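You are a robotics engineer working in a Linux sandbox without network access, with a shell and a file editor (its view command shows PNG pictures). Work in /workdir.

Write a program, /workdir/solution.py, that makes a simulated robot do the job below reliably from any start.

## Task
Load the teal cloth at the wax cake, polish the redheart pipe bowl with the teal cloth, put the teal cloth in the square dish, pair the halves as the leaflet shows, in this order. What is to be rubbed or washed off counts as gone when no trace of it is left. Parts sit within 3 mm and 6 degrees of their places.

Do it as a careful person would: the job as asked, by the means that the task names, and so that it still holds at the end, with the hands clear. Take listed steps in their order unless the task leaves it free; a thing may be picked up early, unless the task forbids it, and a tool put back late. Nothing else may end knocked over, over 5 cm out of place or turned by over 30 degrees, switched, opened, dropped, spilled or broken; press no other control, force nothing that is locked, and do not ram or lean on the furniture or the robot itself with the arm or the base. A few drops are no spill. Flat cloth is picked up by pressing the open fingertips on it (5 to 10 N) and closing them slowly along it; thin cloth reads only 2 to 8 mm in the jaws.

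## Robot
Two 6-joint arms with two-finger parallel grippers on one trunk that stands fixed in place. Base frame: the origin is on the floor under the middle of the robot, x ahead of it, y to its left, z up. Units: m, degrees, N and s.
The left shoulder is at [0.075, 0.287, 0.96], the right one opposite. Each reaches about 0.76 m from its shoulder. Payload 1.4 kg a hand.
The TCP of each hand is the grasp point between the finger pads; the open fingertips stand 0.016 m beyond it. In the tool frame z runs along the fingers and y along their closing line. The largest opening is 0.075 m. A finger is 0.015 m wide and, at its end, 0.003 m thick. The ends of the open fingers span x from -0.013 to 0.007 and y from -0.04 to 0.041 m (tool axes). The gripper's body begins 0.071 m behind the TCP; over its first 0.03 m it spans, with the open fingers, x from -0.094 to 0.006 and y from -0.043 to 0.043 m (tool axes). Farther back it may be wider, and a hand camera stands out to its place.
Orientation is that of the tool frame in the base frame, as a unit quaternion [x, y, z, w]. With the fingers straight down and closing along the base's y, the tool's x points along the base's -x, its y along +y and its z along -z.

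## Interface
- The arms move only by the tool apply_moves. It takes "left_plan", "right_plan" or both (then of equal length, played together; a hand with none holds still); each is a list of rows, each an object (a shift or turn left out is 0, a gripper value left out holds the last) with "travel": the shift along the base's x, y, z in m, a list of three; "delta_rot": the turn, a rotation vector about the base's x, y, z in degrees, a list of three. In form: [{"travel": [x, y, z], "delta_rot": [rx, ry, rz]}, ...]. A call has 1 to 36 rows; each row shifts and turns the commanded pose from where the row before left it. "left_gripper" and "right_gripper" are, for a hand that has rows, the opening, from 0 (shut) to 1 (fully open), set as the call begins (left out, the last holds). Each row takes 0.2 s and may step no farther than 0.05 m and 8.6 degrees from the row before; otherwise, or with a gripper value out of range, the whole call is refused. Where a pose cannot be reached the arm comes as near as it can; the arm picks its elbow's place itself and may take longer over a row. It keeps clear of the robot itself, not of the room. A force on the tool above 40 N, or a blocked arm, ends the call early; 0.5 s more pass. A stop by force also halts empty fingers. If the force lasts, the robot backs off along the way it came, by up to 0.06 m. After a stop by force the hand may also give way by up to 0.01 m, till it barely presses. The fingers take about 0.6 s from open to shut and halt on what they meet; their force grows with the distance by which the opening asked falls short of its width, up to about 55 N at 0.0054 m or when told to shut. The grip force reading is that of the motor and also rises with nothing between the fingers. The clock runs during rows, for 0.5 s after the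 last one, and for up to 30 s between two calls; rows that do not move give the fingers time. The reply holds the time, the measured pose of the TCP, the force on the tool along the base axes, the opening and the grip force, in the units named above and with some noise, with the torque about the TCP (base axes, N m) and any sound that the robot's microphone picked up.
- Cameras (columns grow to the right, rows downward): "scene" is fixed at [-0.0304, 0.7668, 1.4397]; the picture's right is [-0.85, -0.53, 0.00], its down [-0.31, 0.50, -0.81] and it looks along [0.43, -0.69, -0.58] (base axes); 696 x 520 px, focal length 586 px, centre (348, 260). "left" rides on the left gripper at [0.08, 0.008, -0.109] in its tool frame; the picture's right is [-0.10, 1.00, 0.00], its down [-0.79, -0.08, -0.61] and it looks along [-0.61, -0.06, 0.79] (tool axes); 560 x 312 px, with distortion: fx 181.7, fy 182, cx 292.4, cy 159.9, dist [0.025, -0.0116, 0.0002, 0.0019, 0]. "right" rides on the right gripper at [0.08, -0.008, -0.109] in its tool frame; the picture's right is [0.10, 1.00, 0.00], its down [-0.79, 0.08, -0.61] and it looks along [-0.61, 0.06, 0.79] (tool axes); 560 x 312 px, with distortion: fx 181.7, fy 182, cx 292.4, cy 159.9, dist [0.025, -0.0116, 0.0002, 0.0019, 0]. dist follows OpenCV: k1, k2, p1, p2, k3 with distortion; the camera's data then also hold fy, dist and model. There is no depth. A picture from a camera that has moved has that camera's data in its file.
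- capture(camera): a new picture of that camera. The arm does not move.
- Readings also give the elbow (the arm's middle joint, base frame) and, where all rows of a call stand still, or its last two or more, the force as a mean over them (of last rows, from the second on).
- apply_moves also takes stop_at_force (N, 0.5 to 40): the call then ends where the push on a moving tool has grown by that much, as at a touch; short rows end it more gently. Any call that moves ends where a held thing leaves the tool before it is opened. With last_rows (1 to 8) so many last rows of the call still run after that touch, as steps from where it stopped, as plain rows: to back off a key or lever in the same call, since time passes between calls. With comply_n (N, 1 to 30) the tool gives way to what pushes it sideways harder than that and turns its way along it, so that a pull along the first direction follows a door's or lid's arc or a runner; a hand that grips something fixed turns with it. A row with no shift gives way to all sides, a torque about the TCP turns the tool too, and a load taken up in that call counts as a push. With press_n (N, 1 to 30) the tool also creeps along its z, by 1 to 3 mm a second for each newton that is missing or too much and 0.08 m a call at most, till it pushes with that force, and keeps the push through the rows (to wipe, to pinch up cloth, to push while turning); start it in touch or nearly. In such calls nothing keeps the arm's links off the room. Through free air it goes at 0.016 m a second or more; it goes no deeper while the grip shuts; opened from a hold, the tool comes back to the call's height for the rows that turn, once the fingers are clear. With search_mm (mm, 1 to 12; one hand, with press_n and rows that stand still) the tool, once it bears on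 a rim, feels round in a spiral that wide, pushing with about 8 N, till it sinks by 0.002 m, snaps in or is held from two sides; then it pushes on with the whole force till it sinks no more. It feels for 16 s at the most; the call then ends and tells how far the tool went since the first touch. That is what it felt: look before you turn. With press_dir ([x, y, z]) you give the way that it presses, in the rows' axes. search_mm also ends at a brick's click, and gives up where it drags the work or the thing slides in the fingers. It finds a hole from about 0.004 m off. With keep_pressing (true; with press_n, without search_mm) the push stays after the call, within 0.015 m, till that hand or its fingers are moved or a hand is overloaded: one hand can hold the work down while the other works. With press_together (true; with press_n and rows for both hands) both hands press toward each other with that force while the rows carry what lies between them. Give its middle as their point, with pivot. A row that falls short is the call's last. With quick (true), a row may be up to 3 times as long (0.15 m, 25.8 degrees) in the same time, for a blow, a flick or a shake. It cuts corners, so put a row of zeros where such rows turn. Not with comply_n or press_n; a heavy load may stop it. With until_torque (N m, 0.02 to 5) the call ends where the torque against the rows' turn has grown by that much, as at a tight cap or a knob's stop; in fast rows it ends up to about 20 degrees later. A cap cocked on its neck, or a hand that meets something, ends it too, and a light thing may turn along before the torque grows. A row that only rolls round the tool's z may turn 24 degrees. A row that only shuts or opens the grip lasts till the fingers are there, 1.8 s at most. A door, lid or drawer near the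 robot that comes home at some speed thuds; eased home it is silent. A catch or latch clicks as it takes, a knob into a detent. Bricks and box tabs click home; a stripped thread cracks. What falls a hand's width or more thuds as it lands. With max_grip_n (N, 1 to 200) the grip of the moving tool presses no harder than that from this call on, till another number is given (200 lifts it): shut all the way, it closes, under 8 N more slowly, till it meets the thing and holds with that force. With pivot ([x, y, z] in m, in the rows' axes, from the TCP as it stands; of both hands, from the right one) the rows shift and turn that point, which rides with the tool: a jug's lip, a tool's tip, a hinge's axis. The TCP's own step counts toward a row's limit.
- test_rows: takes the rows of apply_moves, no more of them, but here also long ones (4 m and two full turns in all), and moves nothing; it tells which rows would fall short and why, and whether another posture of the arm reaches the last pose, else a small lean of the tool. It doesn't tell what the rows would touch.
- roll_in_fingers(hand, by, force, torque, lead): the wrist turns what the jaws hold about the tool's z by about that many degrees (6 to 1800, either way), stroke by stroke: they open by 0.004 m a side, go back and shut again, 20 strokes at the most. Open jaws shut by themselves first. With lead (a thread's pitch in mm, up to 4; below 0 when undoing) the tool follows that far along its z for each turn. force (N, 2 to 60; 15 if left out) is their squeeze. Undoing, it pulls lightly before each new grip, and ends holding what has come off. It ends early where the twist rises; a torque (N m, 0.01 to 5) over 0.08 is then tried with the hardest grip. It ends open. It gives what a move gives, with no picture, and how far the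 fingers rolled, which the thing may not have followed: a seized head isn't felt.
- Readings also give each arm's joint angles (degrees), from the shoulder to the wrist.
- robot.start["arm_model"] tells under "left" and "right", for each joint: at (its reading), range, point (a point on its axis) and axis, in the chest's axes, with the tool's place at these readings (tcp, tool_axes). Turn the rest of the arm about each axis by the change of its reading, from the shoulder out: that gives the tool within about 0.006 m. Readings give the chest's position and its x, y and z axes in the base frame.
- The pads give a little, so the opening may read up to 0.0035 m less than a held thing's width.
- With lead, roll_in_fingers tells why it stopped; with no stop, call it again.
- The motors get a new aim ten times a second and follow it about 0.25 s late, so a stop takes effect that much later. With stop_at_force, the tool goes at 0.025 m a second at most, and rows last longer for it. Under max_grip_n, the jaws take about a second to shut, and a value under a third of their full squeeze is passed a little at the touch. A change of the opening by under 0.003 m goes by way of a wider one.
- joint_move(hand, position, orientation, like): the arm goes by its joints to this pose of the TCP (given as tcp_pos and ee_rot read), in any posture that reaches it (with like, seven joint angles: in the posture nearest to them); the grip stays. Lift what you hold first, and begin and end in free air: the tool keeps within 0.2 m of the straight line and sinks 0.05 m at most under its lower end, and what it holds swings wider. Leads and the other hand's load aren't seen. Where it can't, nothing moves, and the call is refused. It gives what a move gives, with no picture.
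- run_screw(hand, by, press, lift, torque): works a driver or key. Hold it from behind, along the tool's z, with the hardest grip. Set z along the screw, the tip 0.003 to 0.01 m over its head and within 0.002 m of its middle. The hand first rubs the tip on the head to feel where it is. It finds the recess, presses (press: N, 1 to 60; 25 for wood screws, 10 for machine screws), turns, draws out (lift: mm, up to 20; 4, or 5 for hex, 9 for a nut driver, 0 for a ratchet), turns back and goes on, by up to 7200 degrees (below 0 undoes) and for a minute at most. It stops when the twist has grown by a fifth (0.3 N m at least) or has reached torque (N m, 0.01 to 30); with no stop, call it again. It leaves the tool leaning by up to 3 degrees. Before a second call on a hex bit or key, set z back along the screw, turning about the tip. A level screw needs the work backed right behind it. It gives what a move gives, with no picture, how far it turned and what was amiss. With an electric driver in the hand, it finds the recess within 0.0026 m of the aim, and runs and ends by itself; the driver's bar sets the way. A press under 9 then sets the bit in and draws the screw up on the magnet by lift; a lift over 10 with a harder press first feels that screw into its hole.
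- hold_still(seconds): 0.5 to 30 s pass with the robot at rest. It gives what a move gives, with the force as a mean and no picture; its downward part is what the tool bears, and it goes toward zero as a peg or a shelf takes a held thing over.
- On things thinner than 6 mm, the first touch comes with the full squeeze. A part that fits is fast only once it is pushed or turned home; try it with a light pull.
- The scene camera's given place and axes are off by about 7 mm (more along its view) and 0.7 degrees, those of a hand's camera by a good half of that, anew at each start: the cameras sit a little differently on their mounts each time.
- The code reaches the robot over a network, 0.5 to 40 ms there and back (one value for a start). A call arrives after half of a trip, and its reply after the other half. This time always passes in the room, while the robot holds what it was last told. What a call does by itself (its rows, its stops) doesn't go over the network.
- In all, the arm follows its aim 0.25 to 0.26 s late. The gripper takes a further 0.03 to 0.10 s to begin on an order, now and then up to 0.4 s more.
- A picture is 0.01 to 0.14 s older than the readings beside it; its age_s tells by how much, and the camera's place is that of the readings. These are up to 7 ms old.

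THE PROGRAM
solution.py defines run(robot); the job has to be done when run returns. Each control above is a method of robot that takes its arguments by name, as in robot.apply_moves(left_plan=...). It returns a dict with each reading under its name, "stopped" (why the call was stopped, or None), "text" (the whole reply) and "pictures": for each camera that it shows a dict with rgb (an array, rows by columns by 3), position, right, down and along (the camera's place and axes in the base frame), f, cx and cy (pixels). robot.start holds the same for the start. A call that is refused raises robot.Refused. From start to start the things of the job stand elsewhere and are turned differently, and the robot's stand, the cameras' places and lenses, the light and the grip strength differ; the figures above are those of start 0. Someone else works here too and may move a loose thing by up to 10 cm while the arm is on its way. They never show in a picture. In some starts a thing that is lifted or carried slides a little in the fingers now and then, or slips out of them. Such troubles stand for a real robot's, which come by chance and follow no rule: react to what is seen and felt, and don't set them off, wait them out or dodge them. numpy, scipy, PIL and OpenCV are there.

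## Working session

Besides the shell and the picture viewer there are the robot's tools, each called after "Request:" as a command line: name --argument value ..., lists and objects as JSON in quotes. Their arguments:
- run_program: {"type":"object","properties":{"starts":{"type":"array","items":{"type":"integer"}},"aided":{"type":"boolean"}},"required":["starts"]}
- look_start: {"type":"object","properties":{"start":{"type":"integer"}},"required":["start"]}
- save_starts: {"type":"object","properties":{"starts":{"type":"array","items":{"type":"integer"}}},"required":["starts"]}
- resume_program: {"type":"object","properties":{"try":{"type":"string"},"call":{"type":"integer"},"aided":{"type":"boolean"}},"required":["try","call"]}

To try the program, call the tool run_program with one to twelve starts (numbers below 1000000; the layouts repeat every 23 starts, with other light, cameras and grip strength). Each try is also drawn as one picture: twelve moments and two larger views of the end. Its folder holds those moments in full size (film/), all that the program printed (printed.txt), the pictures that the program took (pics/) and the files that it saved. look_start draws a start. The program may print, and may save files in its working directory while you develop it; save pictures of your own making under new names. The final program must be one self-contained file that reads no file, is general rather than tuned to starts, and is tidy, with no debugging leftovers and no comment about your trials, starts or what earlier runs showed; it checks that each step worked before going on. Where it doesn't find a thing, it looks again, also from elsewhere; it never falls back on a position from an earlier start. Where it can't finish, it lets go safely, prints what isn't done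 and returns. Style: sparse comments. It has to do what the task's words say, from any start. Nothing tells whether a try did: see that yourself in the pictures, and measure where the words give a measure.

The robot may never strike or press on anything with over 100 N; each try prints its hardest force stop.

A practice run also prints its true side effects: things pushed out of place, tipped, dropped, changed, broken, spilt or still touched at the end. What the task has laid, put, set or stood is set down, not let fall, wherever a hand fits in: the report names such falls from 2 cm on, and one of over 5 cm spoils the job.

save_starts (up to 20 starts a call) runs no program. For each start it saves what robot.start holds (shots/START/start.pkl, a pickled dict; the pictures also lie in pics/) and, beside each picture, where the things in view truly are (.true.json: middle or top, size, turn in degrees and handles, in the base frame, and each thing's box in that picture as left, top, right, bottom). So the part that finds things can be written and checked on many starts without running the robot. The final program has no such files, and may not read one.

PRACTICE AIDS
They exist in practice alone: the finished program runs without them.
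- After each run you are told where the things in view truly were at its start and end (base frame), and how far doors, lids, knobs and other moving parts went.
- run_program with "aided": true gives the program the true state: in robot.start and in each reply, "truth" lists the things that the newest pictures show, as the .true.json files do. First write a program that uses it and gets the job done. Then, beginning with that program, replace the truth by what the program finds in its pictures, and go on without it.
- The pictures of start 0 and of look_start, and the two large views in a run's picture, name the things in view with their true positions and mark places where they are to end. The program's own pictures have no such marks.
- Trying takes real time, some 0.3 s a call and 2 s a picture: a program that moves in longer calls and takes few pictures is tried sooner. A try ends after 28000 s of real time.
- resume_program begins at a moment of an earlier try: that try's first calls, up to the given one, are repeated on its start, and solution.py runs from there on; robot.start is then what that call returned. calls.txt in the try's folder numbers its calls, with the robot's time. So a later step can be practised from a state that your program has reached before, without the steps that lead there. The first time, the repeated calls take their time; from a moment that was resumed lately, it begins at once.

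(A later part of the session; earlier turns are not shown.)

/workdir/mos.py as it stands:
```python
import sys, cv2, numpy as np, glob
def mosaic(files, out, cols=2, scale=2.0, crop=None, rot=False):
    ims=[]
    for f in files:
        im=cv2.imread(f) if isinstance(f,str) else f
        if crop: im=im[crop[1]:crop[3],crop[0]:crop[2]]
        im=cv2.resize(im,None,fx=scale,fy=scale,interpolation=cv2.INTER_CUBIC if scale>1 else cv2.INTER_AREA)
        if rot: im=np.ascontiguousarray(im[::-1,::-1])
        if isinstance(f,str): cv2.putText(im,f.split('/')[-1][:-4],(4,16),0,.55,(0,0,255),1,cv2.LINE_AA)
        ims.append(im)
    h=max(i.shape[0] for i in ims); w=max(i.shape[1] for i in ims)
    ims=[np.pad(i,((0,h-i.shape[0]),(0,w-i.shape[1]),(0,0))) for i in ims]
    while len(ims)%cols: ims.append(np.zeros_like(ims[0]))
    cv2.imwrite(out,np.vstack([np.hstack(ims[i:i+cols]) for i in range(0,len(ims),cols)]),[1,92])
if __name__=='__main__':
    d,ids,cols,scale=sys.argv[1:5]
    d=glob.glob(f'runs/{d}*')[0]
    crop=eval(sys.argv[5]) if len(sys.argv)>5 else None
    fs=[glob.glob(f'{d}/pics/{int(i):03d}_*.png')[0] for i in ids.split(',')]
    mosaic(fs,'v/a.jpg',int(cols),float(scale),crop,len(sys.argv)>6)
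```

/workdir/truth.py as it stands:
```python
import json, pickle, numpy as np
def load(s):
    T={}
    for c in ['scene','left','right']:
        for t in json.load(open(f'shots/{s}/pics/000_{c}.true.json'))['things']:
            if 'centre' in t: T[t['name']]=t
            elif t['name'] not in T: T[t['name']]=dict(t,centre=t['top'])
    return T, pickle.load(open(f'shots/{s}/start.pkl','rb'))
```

View /workdir/v/b.jpg

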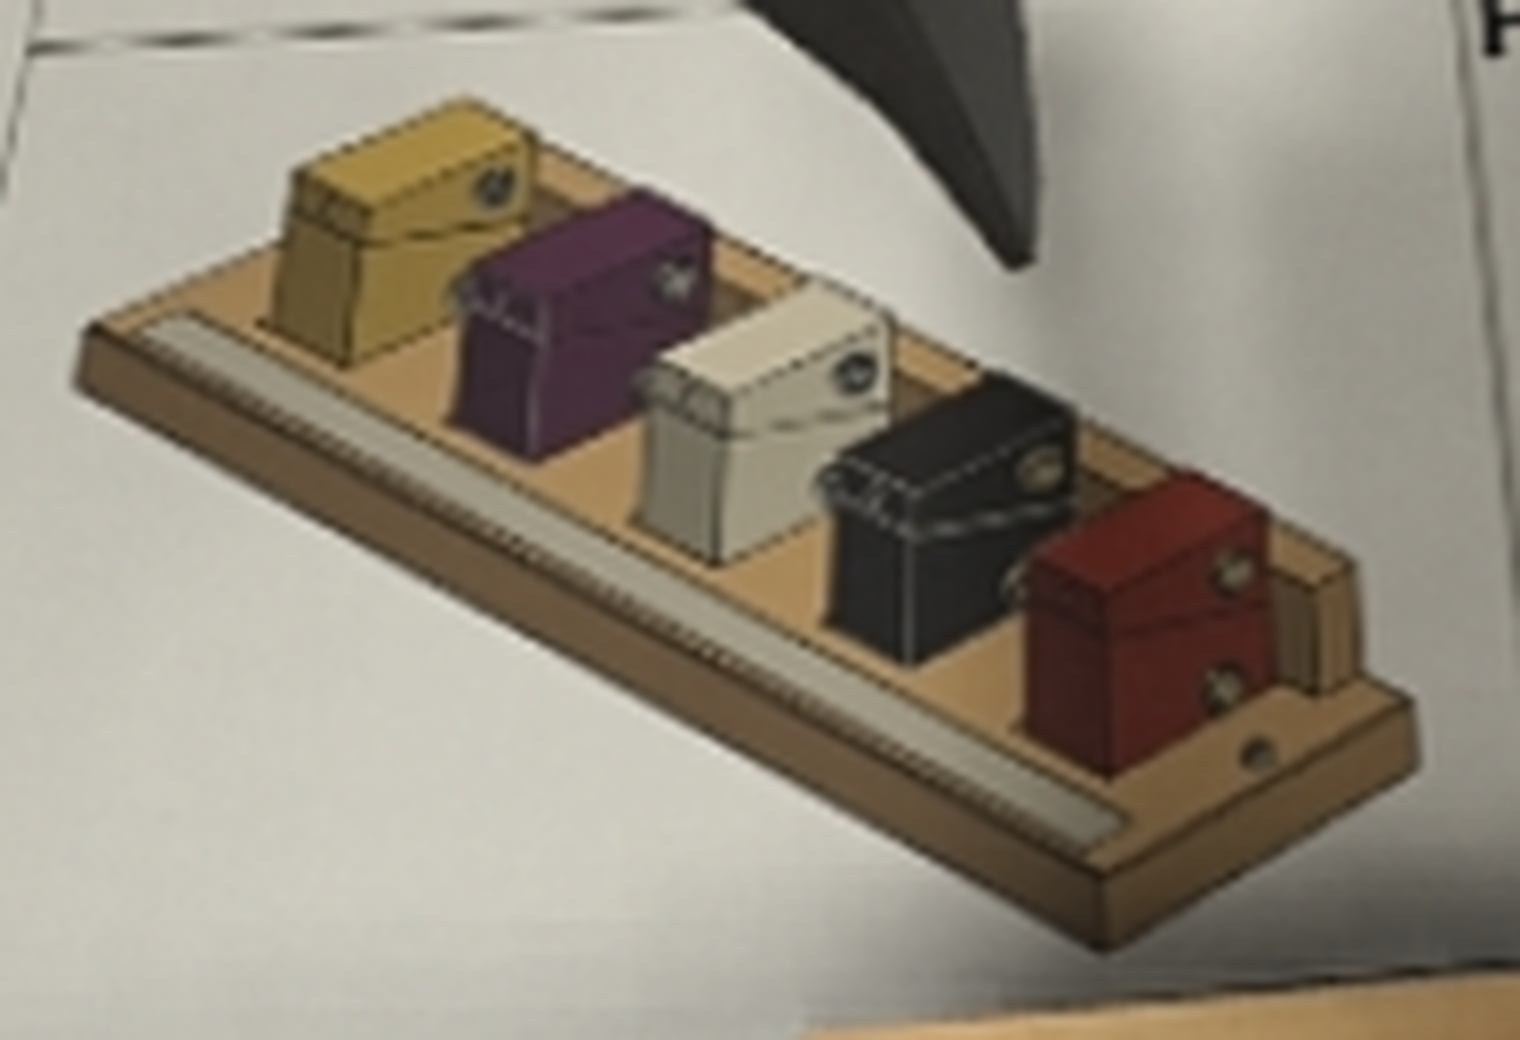

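View /workdir/v/a.jpg

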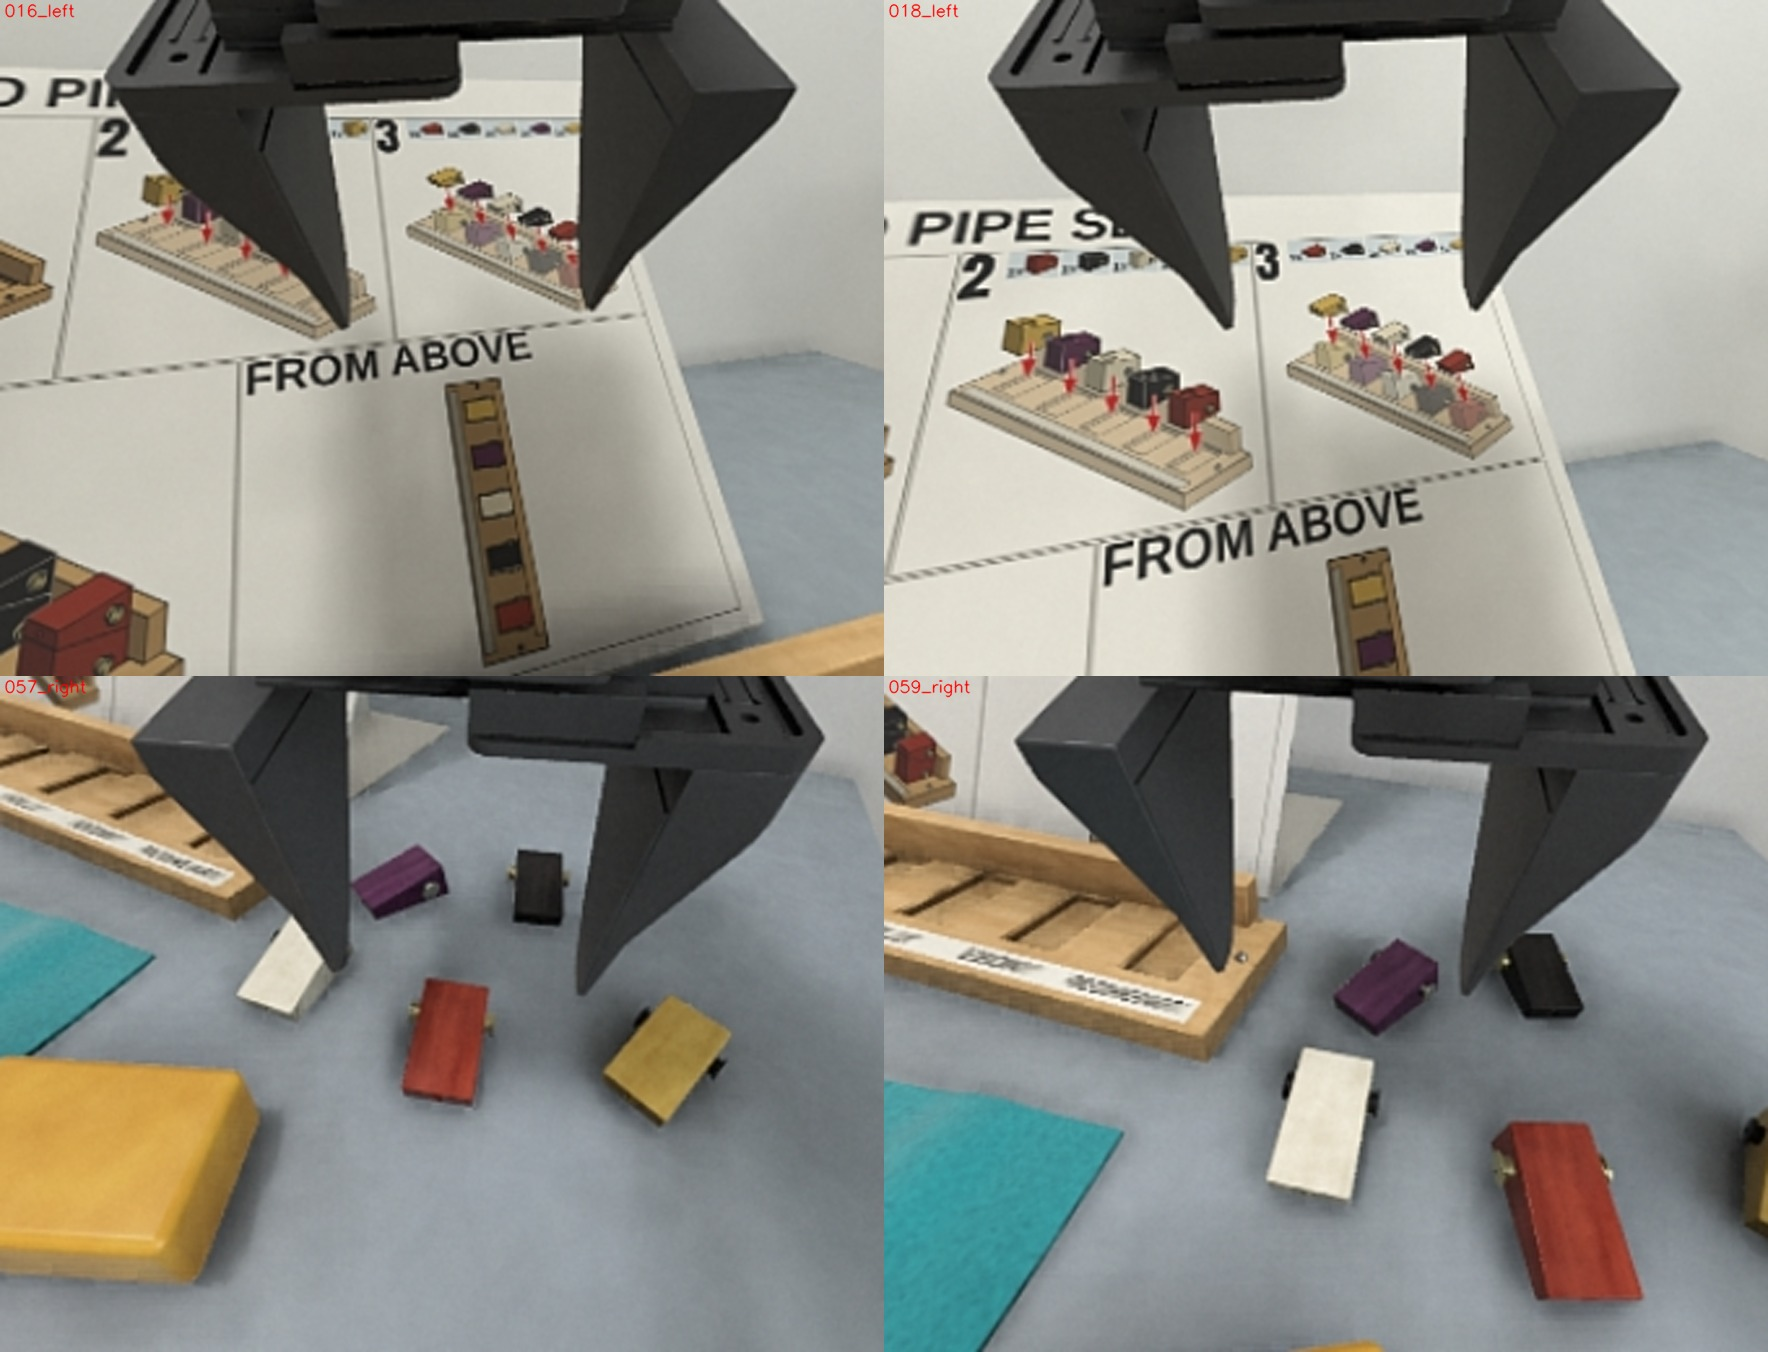

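```bash
cd /workdir
mkdir -p src; cat > src/a_kin.py <<'E'
import numpy as np
import cv2
from scipy import ndimage
from scipy.spatial.transform import Rotation

TABLE = 0.74
SIDE = {'left': 1, 'right': -1}
FLIP = np.diag([-1., 1., -1.])
UPPER, FORE, FORE_BEND = 0.264, np.hypot(0.245, 0.06), np.degrees(np.arctan2(0.06, 0.245))
WRIST_LINK, WRIST_TO_TCP = 0.074, np.array([0.044, 0., 0.1663])
# Joints: azimuth, shoulder, elbow, wrist pitch, wrist yaw, roll; signed alike for both arms.
Q_LOW = np.array([-140., -80., 24., -84., -80., -113.])
Q_HIGH = np.array([140., 112., 168., 84., 80., 113.])


def axis_turn(k, deg):
    a = np.radians(np.asarray(deg, float))
    i, j = (k + 1) % 3, (k + 2) % 3
    R = np.zeros(a.shape + (3, 3))
    R[..., k, k] = 1
    R[..., i, i] = R[..., j, j] = np.cos(a)
    R[..., j, i], R[..., i, j] = np.sin(a), -np.sin(a)
    return R


def rx(deg):
    return axis_turn(0, deg)


def ry(deg):
    return axis_turn(1, deg)


def rz(deg):
    return axis_turn(2, deg)


def pose(R=np.eye(3), p=(0, 0, 0)):
    R, p = np.asarray(R, float), np.asarray(p, float)
    T = np.zeros(np.broadcast_shapes(R.shape[:-2], p.shape[:-1]) + (4, 4))
    T[..., :3, :3], T[..., :3, 3], T[..., 3, 3] = R, p, 1
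    return T


def shift(x=0., y=0., z=0.):
    return pose(p=(x, y, z))


def inv(T):
    return np.linalg.inv(T)


def apply(T, P):
    return np.asarray(P, float) @ np.swapaxes(T[..., :3, :3], -1, -2) + (T[..., None, :3, 3] if T.ndim > 2 else T[:3, 3])


def rotvec(R):
    return Rotation.from_matrix(R[..., :3, :3]).as_rotvec(degrees=True)


def turn(v):
    return Rotation.from_rotvec(v, degrees=True).as_matrix()


def yaw_of(T):
    return np.degrees(np.arctan2(T[..., 1, 0], T[..., 0, 0]))


def wrap(deg):
    return (deg + 180) % 360 - 180


def norm(v, axis=-1):
    return np.linalg.norm(v, axis=axis)


def aim(azimuth, tilt):
    """Fingers down, leaning forward by tilt toward the azimuth, closing level."""
    return rz(azimuth) @ ry(-np.asarray(tilt, float)) @ FLIP


def blend(A, B, s):
    s = np.asarray(s, float)[..., None]
    return pose(turn(s * rotvec(B[:3, :3] @ A[:3, :3].T)) @ A[:3, :3], A[:3, 3] + s * (B[:3, 3] - A[:3, 3]))


def chain(side, q):
    """Tool pose and the points shoulder, elbow, wrist pitch, wrist centre."""
    q = np.asarray(q, float)
    A = rz(q[..., 0])
    shoulder = np.array([0.06, 0.3 * side, 0.96]) + 0.02 * A[..., 0]
    elbow = shoulder + UPPER * (A @ ry(q[..., 1]))[..., 2]
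    wrist = elbow + FORE * (A @ ry(q[..., 1] + q[..., 2] - FORE_BEND))[..., 2]
    B = A @ ry(q[..., 1] + q[..., 2] + q[..., 3] - 180)
    centre = wrist - WRIST_LINK * B[..., 2]
    R = B @ rx(q[..., 4]) @ rz(q[..., 5]) @ FLIP
    return pose(R, centre + R @ WRIST_TO_TCP), (shoulder, elbow, wrist, centre)


def fk(side, q):
    return chain(side, q)[0]


def ik(side, T):
    """Joint angles for tool poses; NaN where the arm is too short."""
    R = T[..., :3, :3]
    c = T[..., :3, 3] - R @ WRIST_TO_TCP - np.array([0.06, 0.3 * side, 0.96])
    azimuth = np.degrees(np.arctan2(c[..., 1], c[..., 0]))
    M = rz(-azimuth) @ R @ FLIP
    pitch = np.arctan2(M[..., 0, 2], M[..., 2, 2])
    yaw = -np.degrees(np.arcsin(np.clip(M[..., 1, 2], -1, 1)))
    roll = np.degrees(np.arctan2(M[..., 1, 0], M[..., 1, 1]))
    out = np.hypot(c[..., 0], c[..., 1]) - 0.02 + WRIST_LINK * np.sin(pitch)
    up = c[..., 2] + WRIST_LINK * np.cos(pitch)
    with np.errstate(invalid='ignore'):
        bend = np.arccos((out ** 2 + up ** 2 - UPPER ** 2 - FORE ** 2) / (2 * UPPER * FORE))
    lean = np.degrees(np.arctan2(out, up) - np.arctan2(FORE * np.sin(bend), UPPER + FORE * np.cos(bend)))
    elbow = np.degrees(bend) + FORE_BEND
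    return np.stack([azimuth, lean, elbow, np.degrees(pitch) + 180 - lean - elbow, yaw, roll], -1)


def joint_room(q):
    """Degrees left to the nearest joint limit; negative where out of reach."""
    return np.nan_to_num(np.minimum(q - Q_LOW, Q_HIGH - q).min(-1), nan=-99.)
E
cat > t1.py <<'E'
import sys,re; sys.path.insert(0,'src')
from a_kin import *
np.set_printoptions(precision=1,suppress=True,linewidth=170)
L=[l for l in open('runs/003_start0/printed.txt') if ' err ' in l[:40]]
P=[([.40,.12,.95],-20,10)]+[([.56, .2, .82], 0, 15), ([.56, .1, .82], 0, 15), ([.57, .02, .82], -15, 25), ([.55, .2, .90], 0, 40), ([.64, .2, .86], 0, 40), ([.64, .1, .90], -10, 45), ([.66, .1, .96], -10, 50),([.44, .3, .9], 0, 0), ([.445, .311, .80], -57, 0), ([.445, .311, .80], 33, 0), ([.44, .3, .84], 0, 0), ([.50, .418, .80], 0, 0), ([.40, .418, .82], 0, 20), ([.3, .35, .96], 0, 0)]+[([.343, -.306, .9], 0, 0), ([.343, -.306, .80], 0, 0), ([.343, -.306, .80], 44, 0), ([.343, -.306, .80], -46, 0), ([.343, -.306, .80], -90, 0), ([.343, -.306, .80], 0, 0), ([.343, -.306, .80], 90, 0), ([.45, -.2, .86], 10, 0), ([.52, -.185, .80], 17, 10), ([.54, -.11, .80], 5, 15), ([.45, 0, .82], 20, 0)]
prev=None
for l,(p,az,ti) in zip(L,P):
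    s=SIDE[l.split()[0]]
    b=re.findall(r'\[([^\]]*)\]',l); J=np.array(eval(b[4])); e=np.array(b[1].split(),float)
    q=np.array([-s*J[0],J[1],J[3],J[4],s*(J[5]-90),s*J[6]])
    qc=ik(s,pose(aim(az,ti),p))
    print(l[0],'cmd-meas',qc-q,'moved',None if prev is None else q-prev,'fk err',(fk(s,q)[:3,3]-p)*1000-e); prev=q
E
python3 t1.py
```

```text
l cmd-meas [ 0.4  1.9 -2.8 -0.1  0.5 -1. ] moved None fk err [ 0.5 -0.  -0. ]
l cmd-meas [ 0.2  1.9 -2.6  0.2  0.8  0.8] moved [ 16.5  31.4 -23.4 -13.4   1.3   1.6] fk err [-0.2  0.4  0.2]
l cmd-meas [-0.   0.7  0.8 -0.   0.8  0.7] moved [-10.3  14.3 -28.8  13.3   2.6  10.3] fk err [ 0.1  0.2 -0.1]
l cmd-meas [ 0.3  1.3 -0.4 -1.5  0.9 -1.3] moved [-8.   0.5  0.7 -9.4  0.5 -5.9] fk err [-0.4 -0.1 -0.4]
l cmd-meas [ 0.1 -2.   1.3 -1.4  0.8 -1. ] moved [ 16.2 -40.2  63.1 -36.3   2.6  -3.1] fk err [-0.3 -0.4 -0.3]
l cmd-meas [ 0.3  2.  -2.5  1.8 -0.5 -0.9] moved [  2.1  18.7 -24.9   2.5  -0.2  -1.9] fk err [-0.1 -0.2  0.2]
l cmd-meas [ 0.4  2.1 -1.9  1.6 -0.3 -1.3] moved [-9.4  0.6 -8.3  2.3  0.1 -0.7] fk err [-0.1  0.1  0.3]
l cmd-meas [ 0.6  1.9 -2.   1.7 -0.1 -1.2] moved [  0.3   0.8 -11.9   6.1   0.   -1.1] fk err [ 0.  -0.3 -0. ]
l cmd-meas [ 0.3 -1.7  0.1  1.6 -0.7 -1. ] moved [ 20.3 -12.4  27.4  36.2  -7.   -6.7] fk err [-0.2  0.1  0.3]
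l cmd-meas [-0.5  1.6  0.6 -0.7 -0.7 -1.2] moved [ -2.8   0.9  16.6 -19.    0.  -53.2] fk err [ 0.4 -0.   0.2]
l cmd-meas [ 0.5  0.2  0.9  0.2 -0.7  1. ] moved [ 7.3  4.  -5.   1.2  0.  79.5] fk err [-0.2 -0.3 -0. ]
l cmd-meas [-0.4 -1.6 -1.5  1.1 -0.6 -1.1] moved [ -3.8  -1.6  -1.5   6.4  -0.1 -26.2] fk err [ 0.   0.2 -0.3]
l cmd-meas [ 0.1  1.3 -0.5  0.4 -0.8 -1. ] moved [ 13.2  18.9 -31.4   9.3   0.2 -13.8] fk err [-0.3  0.7 -0.2]
l cmd-meas [ 0.4 -2.1  1.8 -1.5 -1.  -1.1] moved [  6.  -36.4  61.6 -41.   -6.5  -5.1] fk err [-0.1 -0.  -0.1]
l cmd-meas [-0.5 -0.6 -1.2  0.7  0.9  1. ] moved [ -9.1 -18.9  -9.5  46.5   4.8   6.8] fk err [0.2 0.  0.2]
r cmd-meas [ 0.6  1.1 -0.9 -0.8 -0.5 -1.4] moved [-12.2   9.1   1.  -10.6   1.4  13.5] fk err [0.2 0.1 0.2]
r cmd-meas [ 0.6  1.6 -0.2 -1.  -0.5 -1. ] moved [  0.    9.9  10.6 -21.6   0.   -0.4] fk err [ 0.2 -0.2  0. ]
r cmd-meas [ 0.8 -0.2  0.4 -0.9 -0.6  0.8] moved [ 5.4 -0.1  2.5 -1.2  0.1 36.6] fk err [ 0.  -0.4  0.3]
r cmd-meas [-0.6 -0.8  0.9 -0.8 -0.5 -1. ] moved [ -9.9   0.6  -0.5   0.   -0.1 -76.9] fk err [ 0.1  0.2 -0.1]
r cmd-meas [-0.4 -1.4  0.8 -1.3 -0.5 -1.4] moved [ -3.4  -4.4   7.4  -2.    0.  -40.4] fk err [-0.2 -0.1  0. ]
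r cmd-meas [ 0.6  1.3 -1.1  0.9 -0.5  1. ] moved [ 7.9  4.2 -8.5  1.3  0.  78.7] fk err [ 0.5 -0.3  0.2]
r cmd-meas [ 0.2 -1.7  0.9 -1.1 -0.6  1.4] moved [ 9.1 -4.2  8.9 -1.6  0.1 80.9] fk err [-0.1  0.1 -0.2]
r cmd-meas [ 0.5  1.3 -0.7  0.5 -0.7 -1. ] moved [  6.1  22.2 -54.3  29.    0.1 -84. ] fk err [-0.1 -0.4  0.1]
r cmd-meas [ 0.5  1.7 -1.8 -0.7 -0.4  1.1] moved [  0.1  10.7  -5.8 -12.9   0.2   4.7] fk err [ 0.3 -0.5  0.4]
r cmd-meas [ 0.1  1.6 -0.8  0.3 -1.1 -1. ] moved [  7.9   6.5 -12.9   0.1  -4.  -16.8] fk err [-0.1 -0.3 -0.1]
r cmd-meas [ 1.8  nan  nan  nan  1.8 -0.7] moved [ 12.8  15.3 -33.8  29.8   1.3  -0.3] fk err [0.6 0.2 0.6]
```

```bash
cd /workdir; df -h . | tail -1; cat > dev.py <<'E'
import pickle, time, os, glob, json, sys
import numpy as np
class Rec:
    """dev-only proxy that logs calls and replies"""
    def __init__(s, robot):
        s.r=robot; s.start=robot.start; s.Refused=robot.Refused; s.log=[('start',{},s.strip(robot.start))]; s.truth={}
        s.note(robot.start)
    def note(s,r):
        for t in r.get('truth',[]):
            if 'centre' in t: s.truth[t['name']]=t
    def strip(s,r):
        r=dict(r); r['pictures']={c:{k:v for k,v in p.items() if k!='rgb'} for c,p in r.get('pictures',{}).items()}
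        return r
    def __getattr__(s,name):
        def f(**kw):
            try: r=getattr(s.r,name)(**kw)
            except s.Refused as e:
                s.log.append((name,kw,{'refused':str(e)})); raise
            s.log.append((name,kw,s.strip(r))); s.note(r)
            if len(s.log)%20==0: s.save()
            return r
        return f
    def save(s): pickle.dump(s.log,open('log.pkl','wb'))
def load(run):
    import cv2
    d=sorted(glob.glob(f'/workdir/runs/{run}*'))[0]
    log=pickle.load(open(d+'/log.pkl','rb'))
    files=sorted(glob.glob(d+'/pics/*.png'),key=lambda f:int(os.path.basename(f).split('_')[0]))
    first=[f for f in files if os.path.basename(f).startswith('000')]; rest=[f for f in files if f not in first]
    k=0
    for i,(n,kw,r) in enumerate(log):
        for c,p in r.get('pictures',{}).items():
            if i==0: p['file']=[f for f in first if c in os.path.basename(f)][0] if first else None
            else:
                p['file']=rest[k]; k+=1; assert c in p['file'],(i,c,p['file'])
    return log
def pic(p):
    import cv2
    return dict(p,rgb=cv2.imread(p['file'])[...,::-1].copy())
E
cat > exp.py <<'E'
import sys; sys.path[:0]=['/workdir','/workdir/src']
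from a_kin import *
import dev
np.set_printoptions(precision=2,suppress=True,linewidth=200)
class X:
    def __init__(s,robot):
        s.r=dev.Rec(robot); s.last=robot.start
        s.cmd={h:s.T(h) for h in SIDE}
    def T(s,h): return pose(Rotation.from_quat(s.last[h+'_ee_rot']).as_matrix(),s.last[h+'_tcp_pos'])
    def q(s,h): return ik(SIDE[h],s.T(h))
    def play(s,paths,still=0,**kw):
        n=max(len(p) for p in paths.values())
        rows={}
        for h,p in paths.items():
            rs=[]
            for T in p:
                rs.append({'travel':(T[:3,3]-s.cmd[h][:3,3]).tolist(),'delta_rot':rotvec(T[:3,:3]@s.cmd[h][:3,:3].T).tolist()}); s.cmd[h]=T
            rows[h+'_plan']=rs+[{}]*(n+still-len(rs))
        for i in range(0,n+still,36):
            s.last=s.r.apply_moves(**{k:v[i:i+36] for k,v in rows.items()},**kw)
        return s.last
    def go(s,step=.035,still=0,**kw):
        paths={}
        for h in SIDE:
            if h in kw:
                T=kw.pop(h); A=s.cmd[h]
                n=int(max(1,np.ceil(norm(T[:3,3]-A[:3,3])/step),np.ceil(norm(rotvec(T@inv(A)))/8)))
                paths[h]=blend(A,T,np.arange(1,n+1)/n)
        return s.play(paths,still,**kw)
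    def cap(s,*hs):
        for h in hs: s.r.capture(camera=h)
    def true(s,n): return np.array(s.r.truth[n]['centre']), s.r.truth[n].get('yaw')
def P(x,y,z,az,ti): return pose(aim(az,ti),(x,y,z))
E
cat > solution.py <<'E'
import sys; sys.path[:0]=['/workdir']
from exp import *
def run(robot):
    x=X(robot)
    x.go(left=P(.30,.40,.98,0,0),right=P(.30,-.40,.98,0,0),still=1); x.cap('scene','left','right')
    c,_=x.true('teal cloth'); dx,dy=c[0]-.455,c[1]-.002
    for L,R in [(P(.56,.2,.86,0,30),P(.35,-.35,.84,30,0))]:
        x.go(left=L,right=R,still=1)
        q0={h:ik(SIDE[h],x.cmd[h]) for h in SIDE}
        u=0
        for d in [.25]*12+[-.5]*8+[-.15]*12+[1]*4+[.4]*4:
            u+=d
            x.play({h:[fk(SIDE[h],q0[h]+u*np.array([.4,1,-1,1,.6,.8]))] for h in SIDE})
        x.r.hold_still(seconds=3)
    views=[(P(.42,.30,.92,0,0),P(.40,-.25,.92,0,0)),(P(.45,.25,.88,-30,10),P(.45,-.25,.88,20,10)),(P(.53+dx,.2+dy,.83,4,25),P(.4,-.3,.84,-40,0)),(P(.56+dx,.1+dy,.82,4,35),P(.4,-.3,.84,60,0)),
           (P(.46+dx,.1+dy,.90,-10,10),P(.4,-.3,.86,0,20)),(P(.50+dx,.25+dy,.84,-60,10),P(.5,-.25,.82,0,20)),(P(.45,.35,.83,50,0),P(.46+dx,-.05+dy,.86,50,10)),(P(.45,.35,.84,0,25),P(.55+dx,-.03+dy,.82,4,35)),(P(.35,.35,.86,-20,0),P(.52+dx,.02+dy,.88,20,30))]
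    for L,R in views:
        x.go(left=L,right=R,still=1); x.cap('left','right')
    x.cap('scene')
    x.go(left=P(.3,.35,.9,0,0),right=P(.3,-.35,.9,0,0))
    for g in [.6,.35,0]:
        x.go(left=x.cmd['left'],right=x.cmd['right'],still=3,left_gripper=g,right_gripper=g); x.cap('left','right')
    x.r.save()
E
```

```text
/dev/vda        252G  1.4G   80G   2% /
```

Request:
run_program --starts '[0,11,14]' --aided true

```text
start 0: the program ran to its end; ended at 68 s after 84 calls; force stops 0; side effects: none; picture: runs/004_start0/film.png
truly, at the start (base frame, m): teal cloth middle [0.455, 0.002, 0.742], its own corners [[0.408, 0.049, 0.742], [0.417, -0.05, 0.742], [0.501, -0.044, 0.742], [0.492, 0.055, 0.742]], 100% lying open; wax cake middle [0.429, -0.115, 0.755], turned 23.0 degrees; redheart pipe bowl middle [0.343, -0.306, 0.757], turned -136.0 degrees; square dish top [0.27, -0.134, 0.744], turned -99.0 degrees; boxwood pipe bowl middle [0.445, 0.311, 0.757], turned -57.0 degrees; boxwood pipe stem middle [0.55, -0.263, 0.745], turned -21.0 degrees; purpleheart pipe bowl middle [0.504, 0.418, 0.757], turned 29.0 degrees; purpleheart pipe stem middle [0.598, -0.115, 0.745], turned -29.0 degrees; holly pipe bowl middle [0.591, 0.424, 0.757], turned 133.0 degrees; holly pipe stem middle [0.523, -0.109, 0.745], turned 5.0 degrees; ebony pipe bowl middle [0.407, 0.244, 0.757], turned 2.0 degrees; ebony pipe stem middle [0.632, -0.183, 0.745], turned 20.0 degrees; redheart pipe stem middle [0.519, -0.185, 0.745], turned 17.0 degrees; square dish middle [0.27, -0.134, 0.748], turned -99.0 degrees
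truly, at the end (base frame, m): teal cloth middle [0.455, 0.002, 0.742], its own corners [[0.408, 0.049, 0.742], [0.417, -0.05, 0.742], [0.501, -0.044, 0.742], [0.492, 0.055, 0.742]], 100% lying open; wax cake middle [0.429, -0.115, 0.755], turned 23.0 degrees; redheart pipe bowl middle [0.343, -0.306, 0.757], turned -136.0 degrees; square dish top [0.27, -0.134, 0.744], turned -99.0 degrees; boxwood pipe bowl middle [0.445, 0.311, 0.757], turned -57.0 degrees; boxwood pipe stem middle [0.55, -0.263, 0.745], turned -21.0 degrees; purpleheart pipe bowl middle [0.504, 0.418, 0.757], turned 29.0 degrees; purpleheart pipe stem middle [0.598, -0.115, 0.745], turned -29.0 degrees; holly pipe bowl middle [0.591, 0.424, 0.757], turned 133.0 degrees; holly pipe stem middle [0.523, -0.109, 0.745], turned 5.0 degrees; ebony pipe bowl middle [0.407, 0.244, 0.757], turned 2.0 degrees; ebony pipe stem middle [0.632, -0.183, 0.745], turned 20.0 degrees; redheart pipe stem middle [0.519, -0.185, 0.745], turned 17.0 degrees; small drill bush middle [0.425, 0.489, 0.758], turned -90.0 degrees; small drill bush middle [0.465, 0.489, 0.758], turned -90.0 degrees; small drill bush middle [0.425, 0.531, 0.758], turned -90.0 degrees

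start 11: the program ran to its end; ended at 62 s after 84 calls; force stops 0; side effects: none; picture: runs/004_start11/film.png
truly, at the start (base frame, m): teal cloth middle [0.505, -0.098, 0.742], its own corners [[0.458, -0.051, 0.742], [0.467, -0.15, 0.742], [0.551, -0.145, 0.742], [0.542, -0.045, 0.742]], 100% lying open; wax cake middle [0.399, -0.082, 0.755], turned 9.0 degrees; redheart pipe bowl middle [0.428, -0.39, 0.757], turned 49.0 degrees; square dish top [0.278, -0.335, 0.744], turned -92.0 degrees; boxwood pipe bowl middle [0.773, 0.238, 0.757], turned 22.0 degrees; boxwood pipe stem middle [0.397, -0.195, 0.745], turned -9.0 degrees; purpleheart pipe bowl middle [0.43, 0.245, 0.757], turned 19.0 degrees; purpleheart pipe stem middle [0.643, -0.219, 0.745], turned -14.0 degrees; holly pipe bowl middle [0.638, 0.214, 0.757], turned -38.0 degrees; holly pipe stem middle [0.553, -0.216, 0.745], turned -6.0 degrees; ebony pipe bowl middle [0.532, 0.138, 0.757], turned -151.0 degrees; ebony pipe stem middle [0.637, -0.316, 0.745], turned 0.0 degrees; redheart pipe stem middle [0.53, -0.29, 0.745], turned 4.0 degrees; square dish middle [0.278, -0.335, 0.748], turned -92.0 degrees; small drill bush middle [0.475, 0.389, 0.758], turned -90.0 degrees
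truly, at the end (base frame, m): teal cloth middle [0.505, -0.098, 0.742], its own corners [[0.458, -0.051, 0.742], [0.467, -0.15, 0.742], [0.551, -0.145, 0.742], [0.542, -0.045, 0.742]], 100% lying open; wax cake middle [0.399, -0.082, 0.755], turned 9.0 degrees; redheart pipe bowl middle [0.428, -0.39, 0.757], turned 49.0 degrees; square dish top [0.278, -0.335, 0.744], turned -92.0 degrees; boxwood pipe bowl middle [0.773, 0.238, 0.757], turned 22.0 degrees; boxwood pipe stem middle [0.397, -0.195, 0.745], turned -9.0 degrees; purpleheart pipe bowl middle [0.416, 0.244, 0.757], turned 21.0 degrees; purpleheart pipe stem middle [0.643, -0.219, 0.745], turned -14.0 degrees; holly pipe bowl middle [0.643, 0.284, 0.757], turned -60.0 degrees; holly pipe stem middle [0.556, -0.214, 0.745], turned -7.0 degrees; ebony pipe bowl middle [0.532, 0.138, 0.757], turned -151.0 degrees; ebony pipe stem middle [0.637, -0.316, 0.745], turned 0.0 degrees; redheart pipe stem middle [0.53, -0.29, 0.745], turned 4.0 degrees; square dish middle [0.278, -0.335, 0.748], turned -92.0 degrees; small drill bush middle [0.475, 0.389, 0.758], turned -90.0 degrees; small drill bush middle [0.515, 0.389, 0.758], turned -90.0 degrees

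start 14: the program ran to its end; ended at 61 s after 84 calls; force stops 0; side effects: wj bush5 tipped; wj bush5 was pushed out of place; picture: runs/004_start14/film.png
truly, at the start (base frame, m): teal cloth middle [0.455, -0.148, 0.742], its own corners [[0.408, -0.101, 0.742], [0.417, -0.2, 0.742], [0.501, -0.194, 0.742], [0.492, -0.095, 0.742]], 100% lying open; wax cake middle [0.329, -0.226, 0.755], turned 111.0 degrees; redheart pipe bowl middle [0.467, -0.452, 0.757], turned -93.0 degrees; square dish top [0.255, -0.343, 0.744], turned -89.0 degrees; boxwood pipe bowl middle [0.456, 0.221, 0.757], turned -178.0 degrees; boxwood pipe stem middle [0.408, -0.314, 0.745], turned -12.0 degrees; purpleheart pipe bowl middle [0.278, 0.206, 0.757], turned -26.0 degrees; purpleheart pipe stem middle [0.602, -0.244, 0.745], turned -4.0 degrees; holly pipe bowl middle [0.647, 0.169, 0.757], turned -128.0 degrees; holly pipe stem middle [0.493, -0.264, 0.745], turned 45.0 degrees; ebony pipe bowl middle [0.296, 0.055, 0.757], turned -23.0 degrees; ebony pipe stem middle [0.616, -0.366, 0.745], turned 10.0 degrees; redheart pipe stem middle [0.512, -0.336, 0.745], turned 15.0 degrees; small drill bush middle [0.425, 0.381, 0.758], turned -90.0 degrees; small drill bush middle [0.425, 0.339, 0.758], turned -90.0 degrees; square dish middle [0.255, -0.343, 0.748], turned -89.0 degrees
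truly, at the end (base frame, m): teal cloth middle [0.455, -0.148, 0.742], its own corners [[0.408, -0.101, 0.742], [0.417, -0.2, 0.742], [0.501, -0.194, 0.742], [0.492, -0.095, 0.742]], 100% lying open; wax cake middle [0.329, -0.226, 0.755], turned 111.0 degrees; redheart pipe bowl middle [0.467, -0.452, 0.757], turned -93.0 degrees; square dish top [0.255, -0.343, 0.744], turned -89.0 degrees; boxwood pipe bowl middle [0.456, 0.221, 0.757], turned -178.0 degrees; boxwood pipe stem middle [0.408, -0.314, 0.745], turned -12.0 degrees; purpleheart pipe bowl middle [0.278, 0.206, 0.757], turned -26.0 degrees; purpleheart pipe stem middle [0.602, -0.244, 0.745], turned -4.0 degrees; holly pipe bowl middle [0.647, 0.169, 0.757], turned -128.0 degrees; holly pipe stem middle [0.493, -0.264, 0.745], turned 45.0 degrees; ebony pipe bowl middle [0.296, 0.055, 0.757], turned -23.0 degrees; ebony pipe stem middle [0.616, -0.366, 0.745], turned 10.0 degrees; redheart pipe stem middle [0.512, -0.336, 0.745], turned 15.0 degrees; small drill bush middle [0.425, 0.339, 0.758], turned -90.0 degrees; small drill bush middle [0.425, 0.381, 0.758], turned -90.0 degrees; small drill bush middle [0.465, 0.339, 0.758], turned -90.0 degrees
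```

```bash
cd /workdir; ls runs; ls -la --time-style=full-iso runs/*/log.pkl
```

```text
003_start0
004_start0
004_start11
004_start14
-rw-r--r-- 1 agent agent 370061 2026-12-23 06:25:11.809860345 +0000 runs/004_start0/log.pkl
-rw-r--r-- 1 agent agent 371905 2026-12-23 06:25:08.262417545 +0000 runs/004_start11/log.pkl
-rw-r--r-- 1 agent agent 370167 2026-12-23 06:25:08.933860240 +0000 runs/004_start14/log.pkl
```

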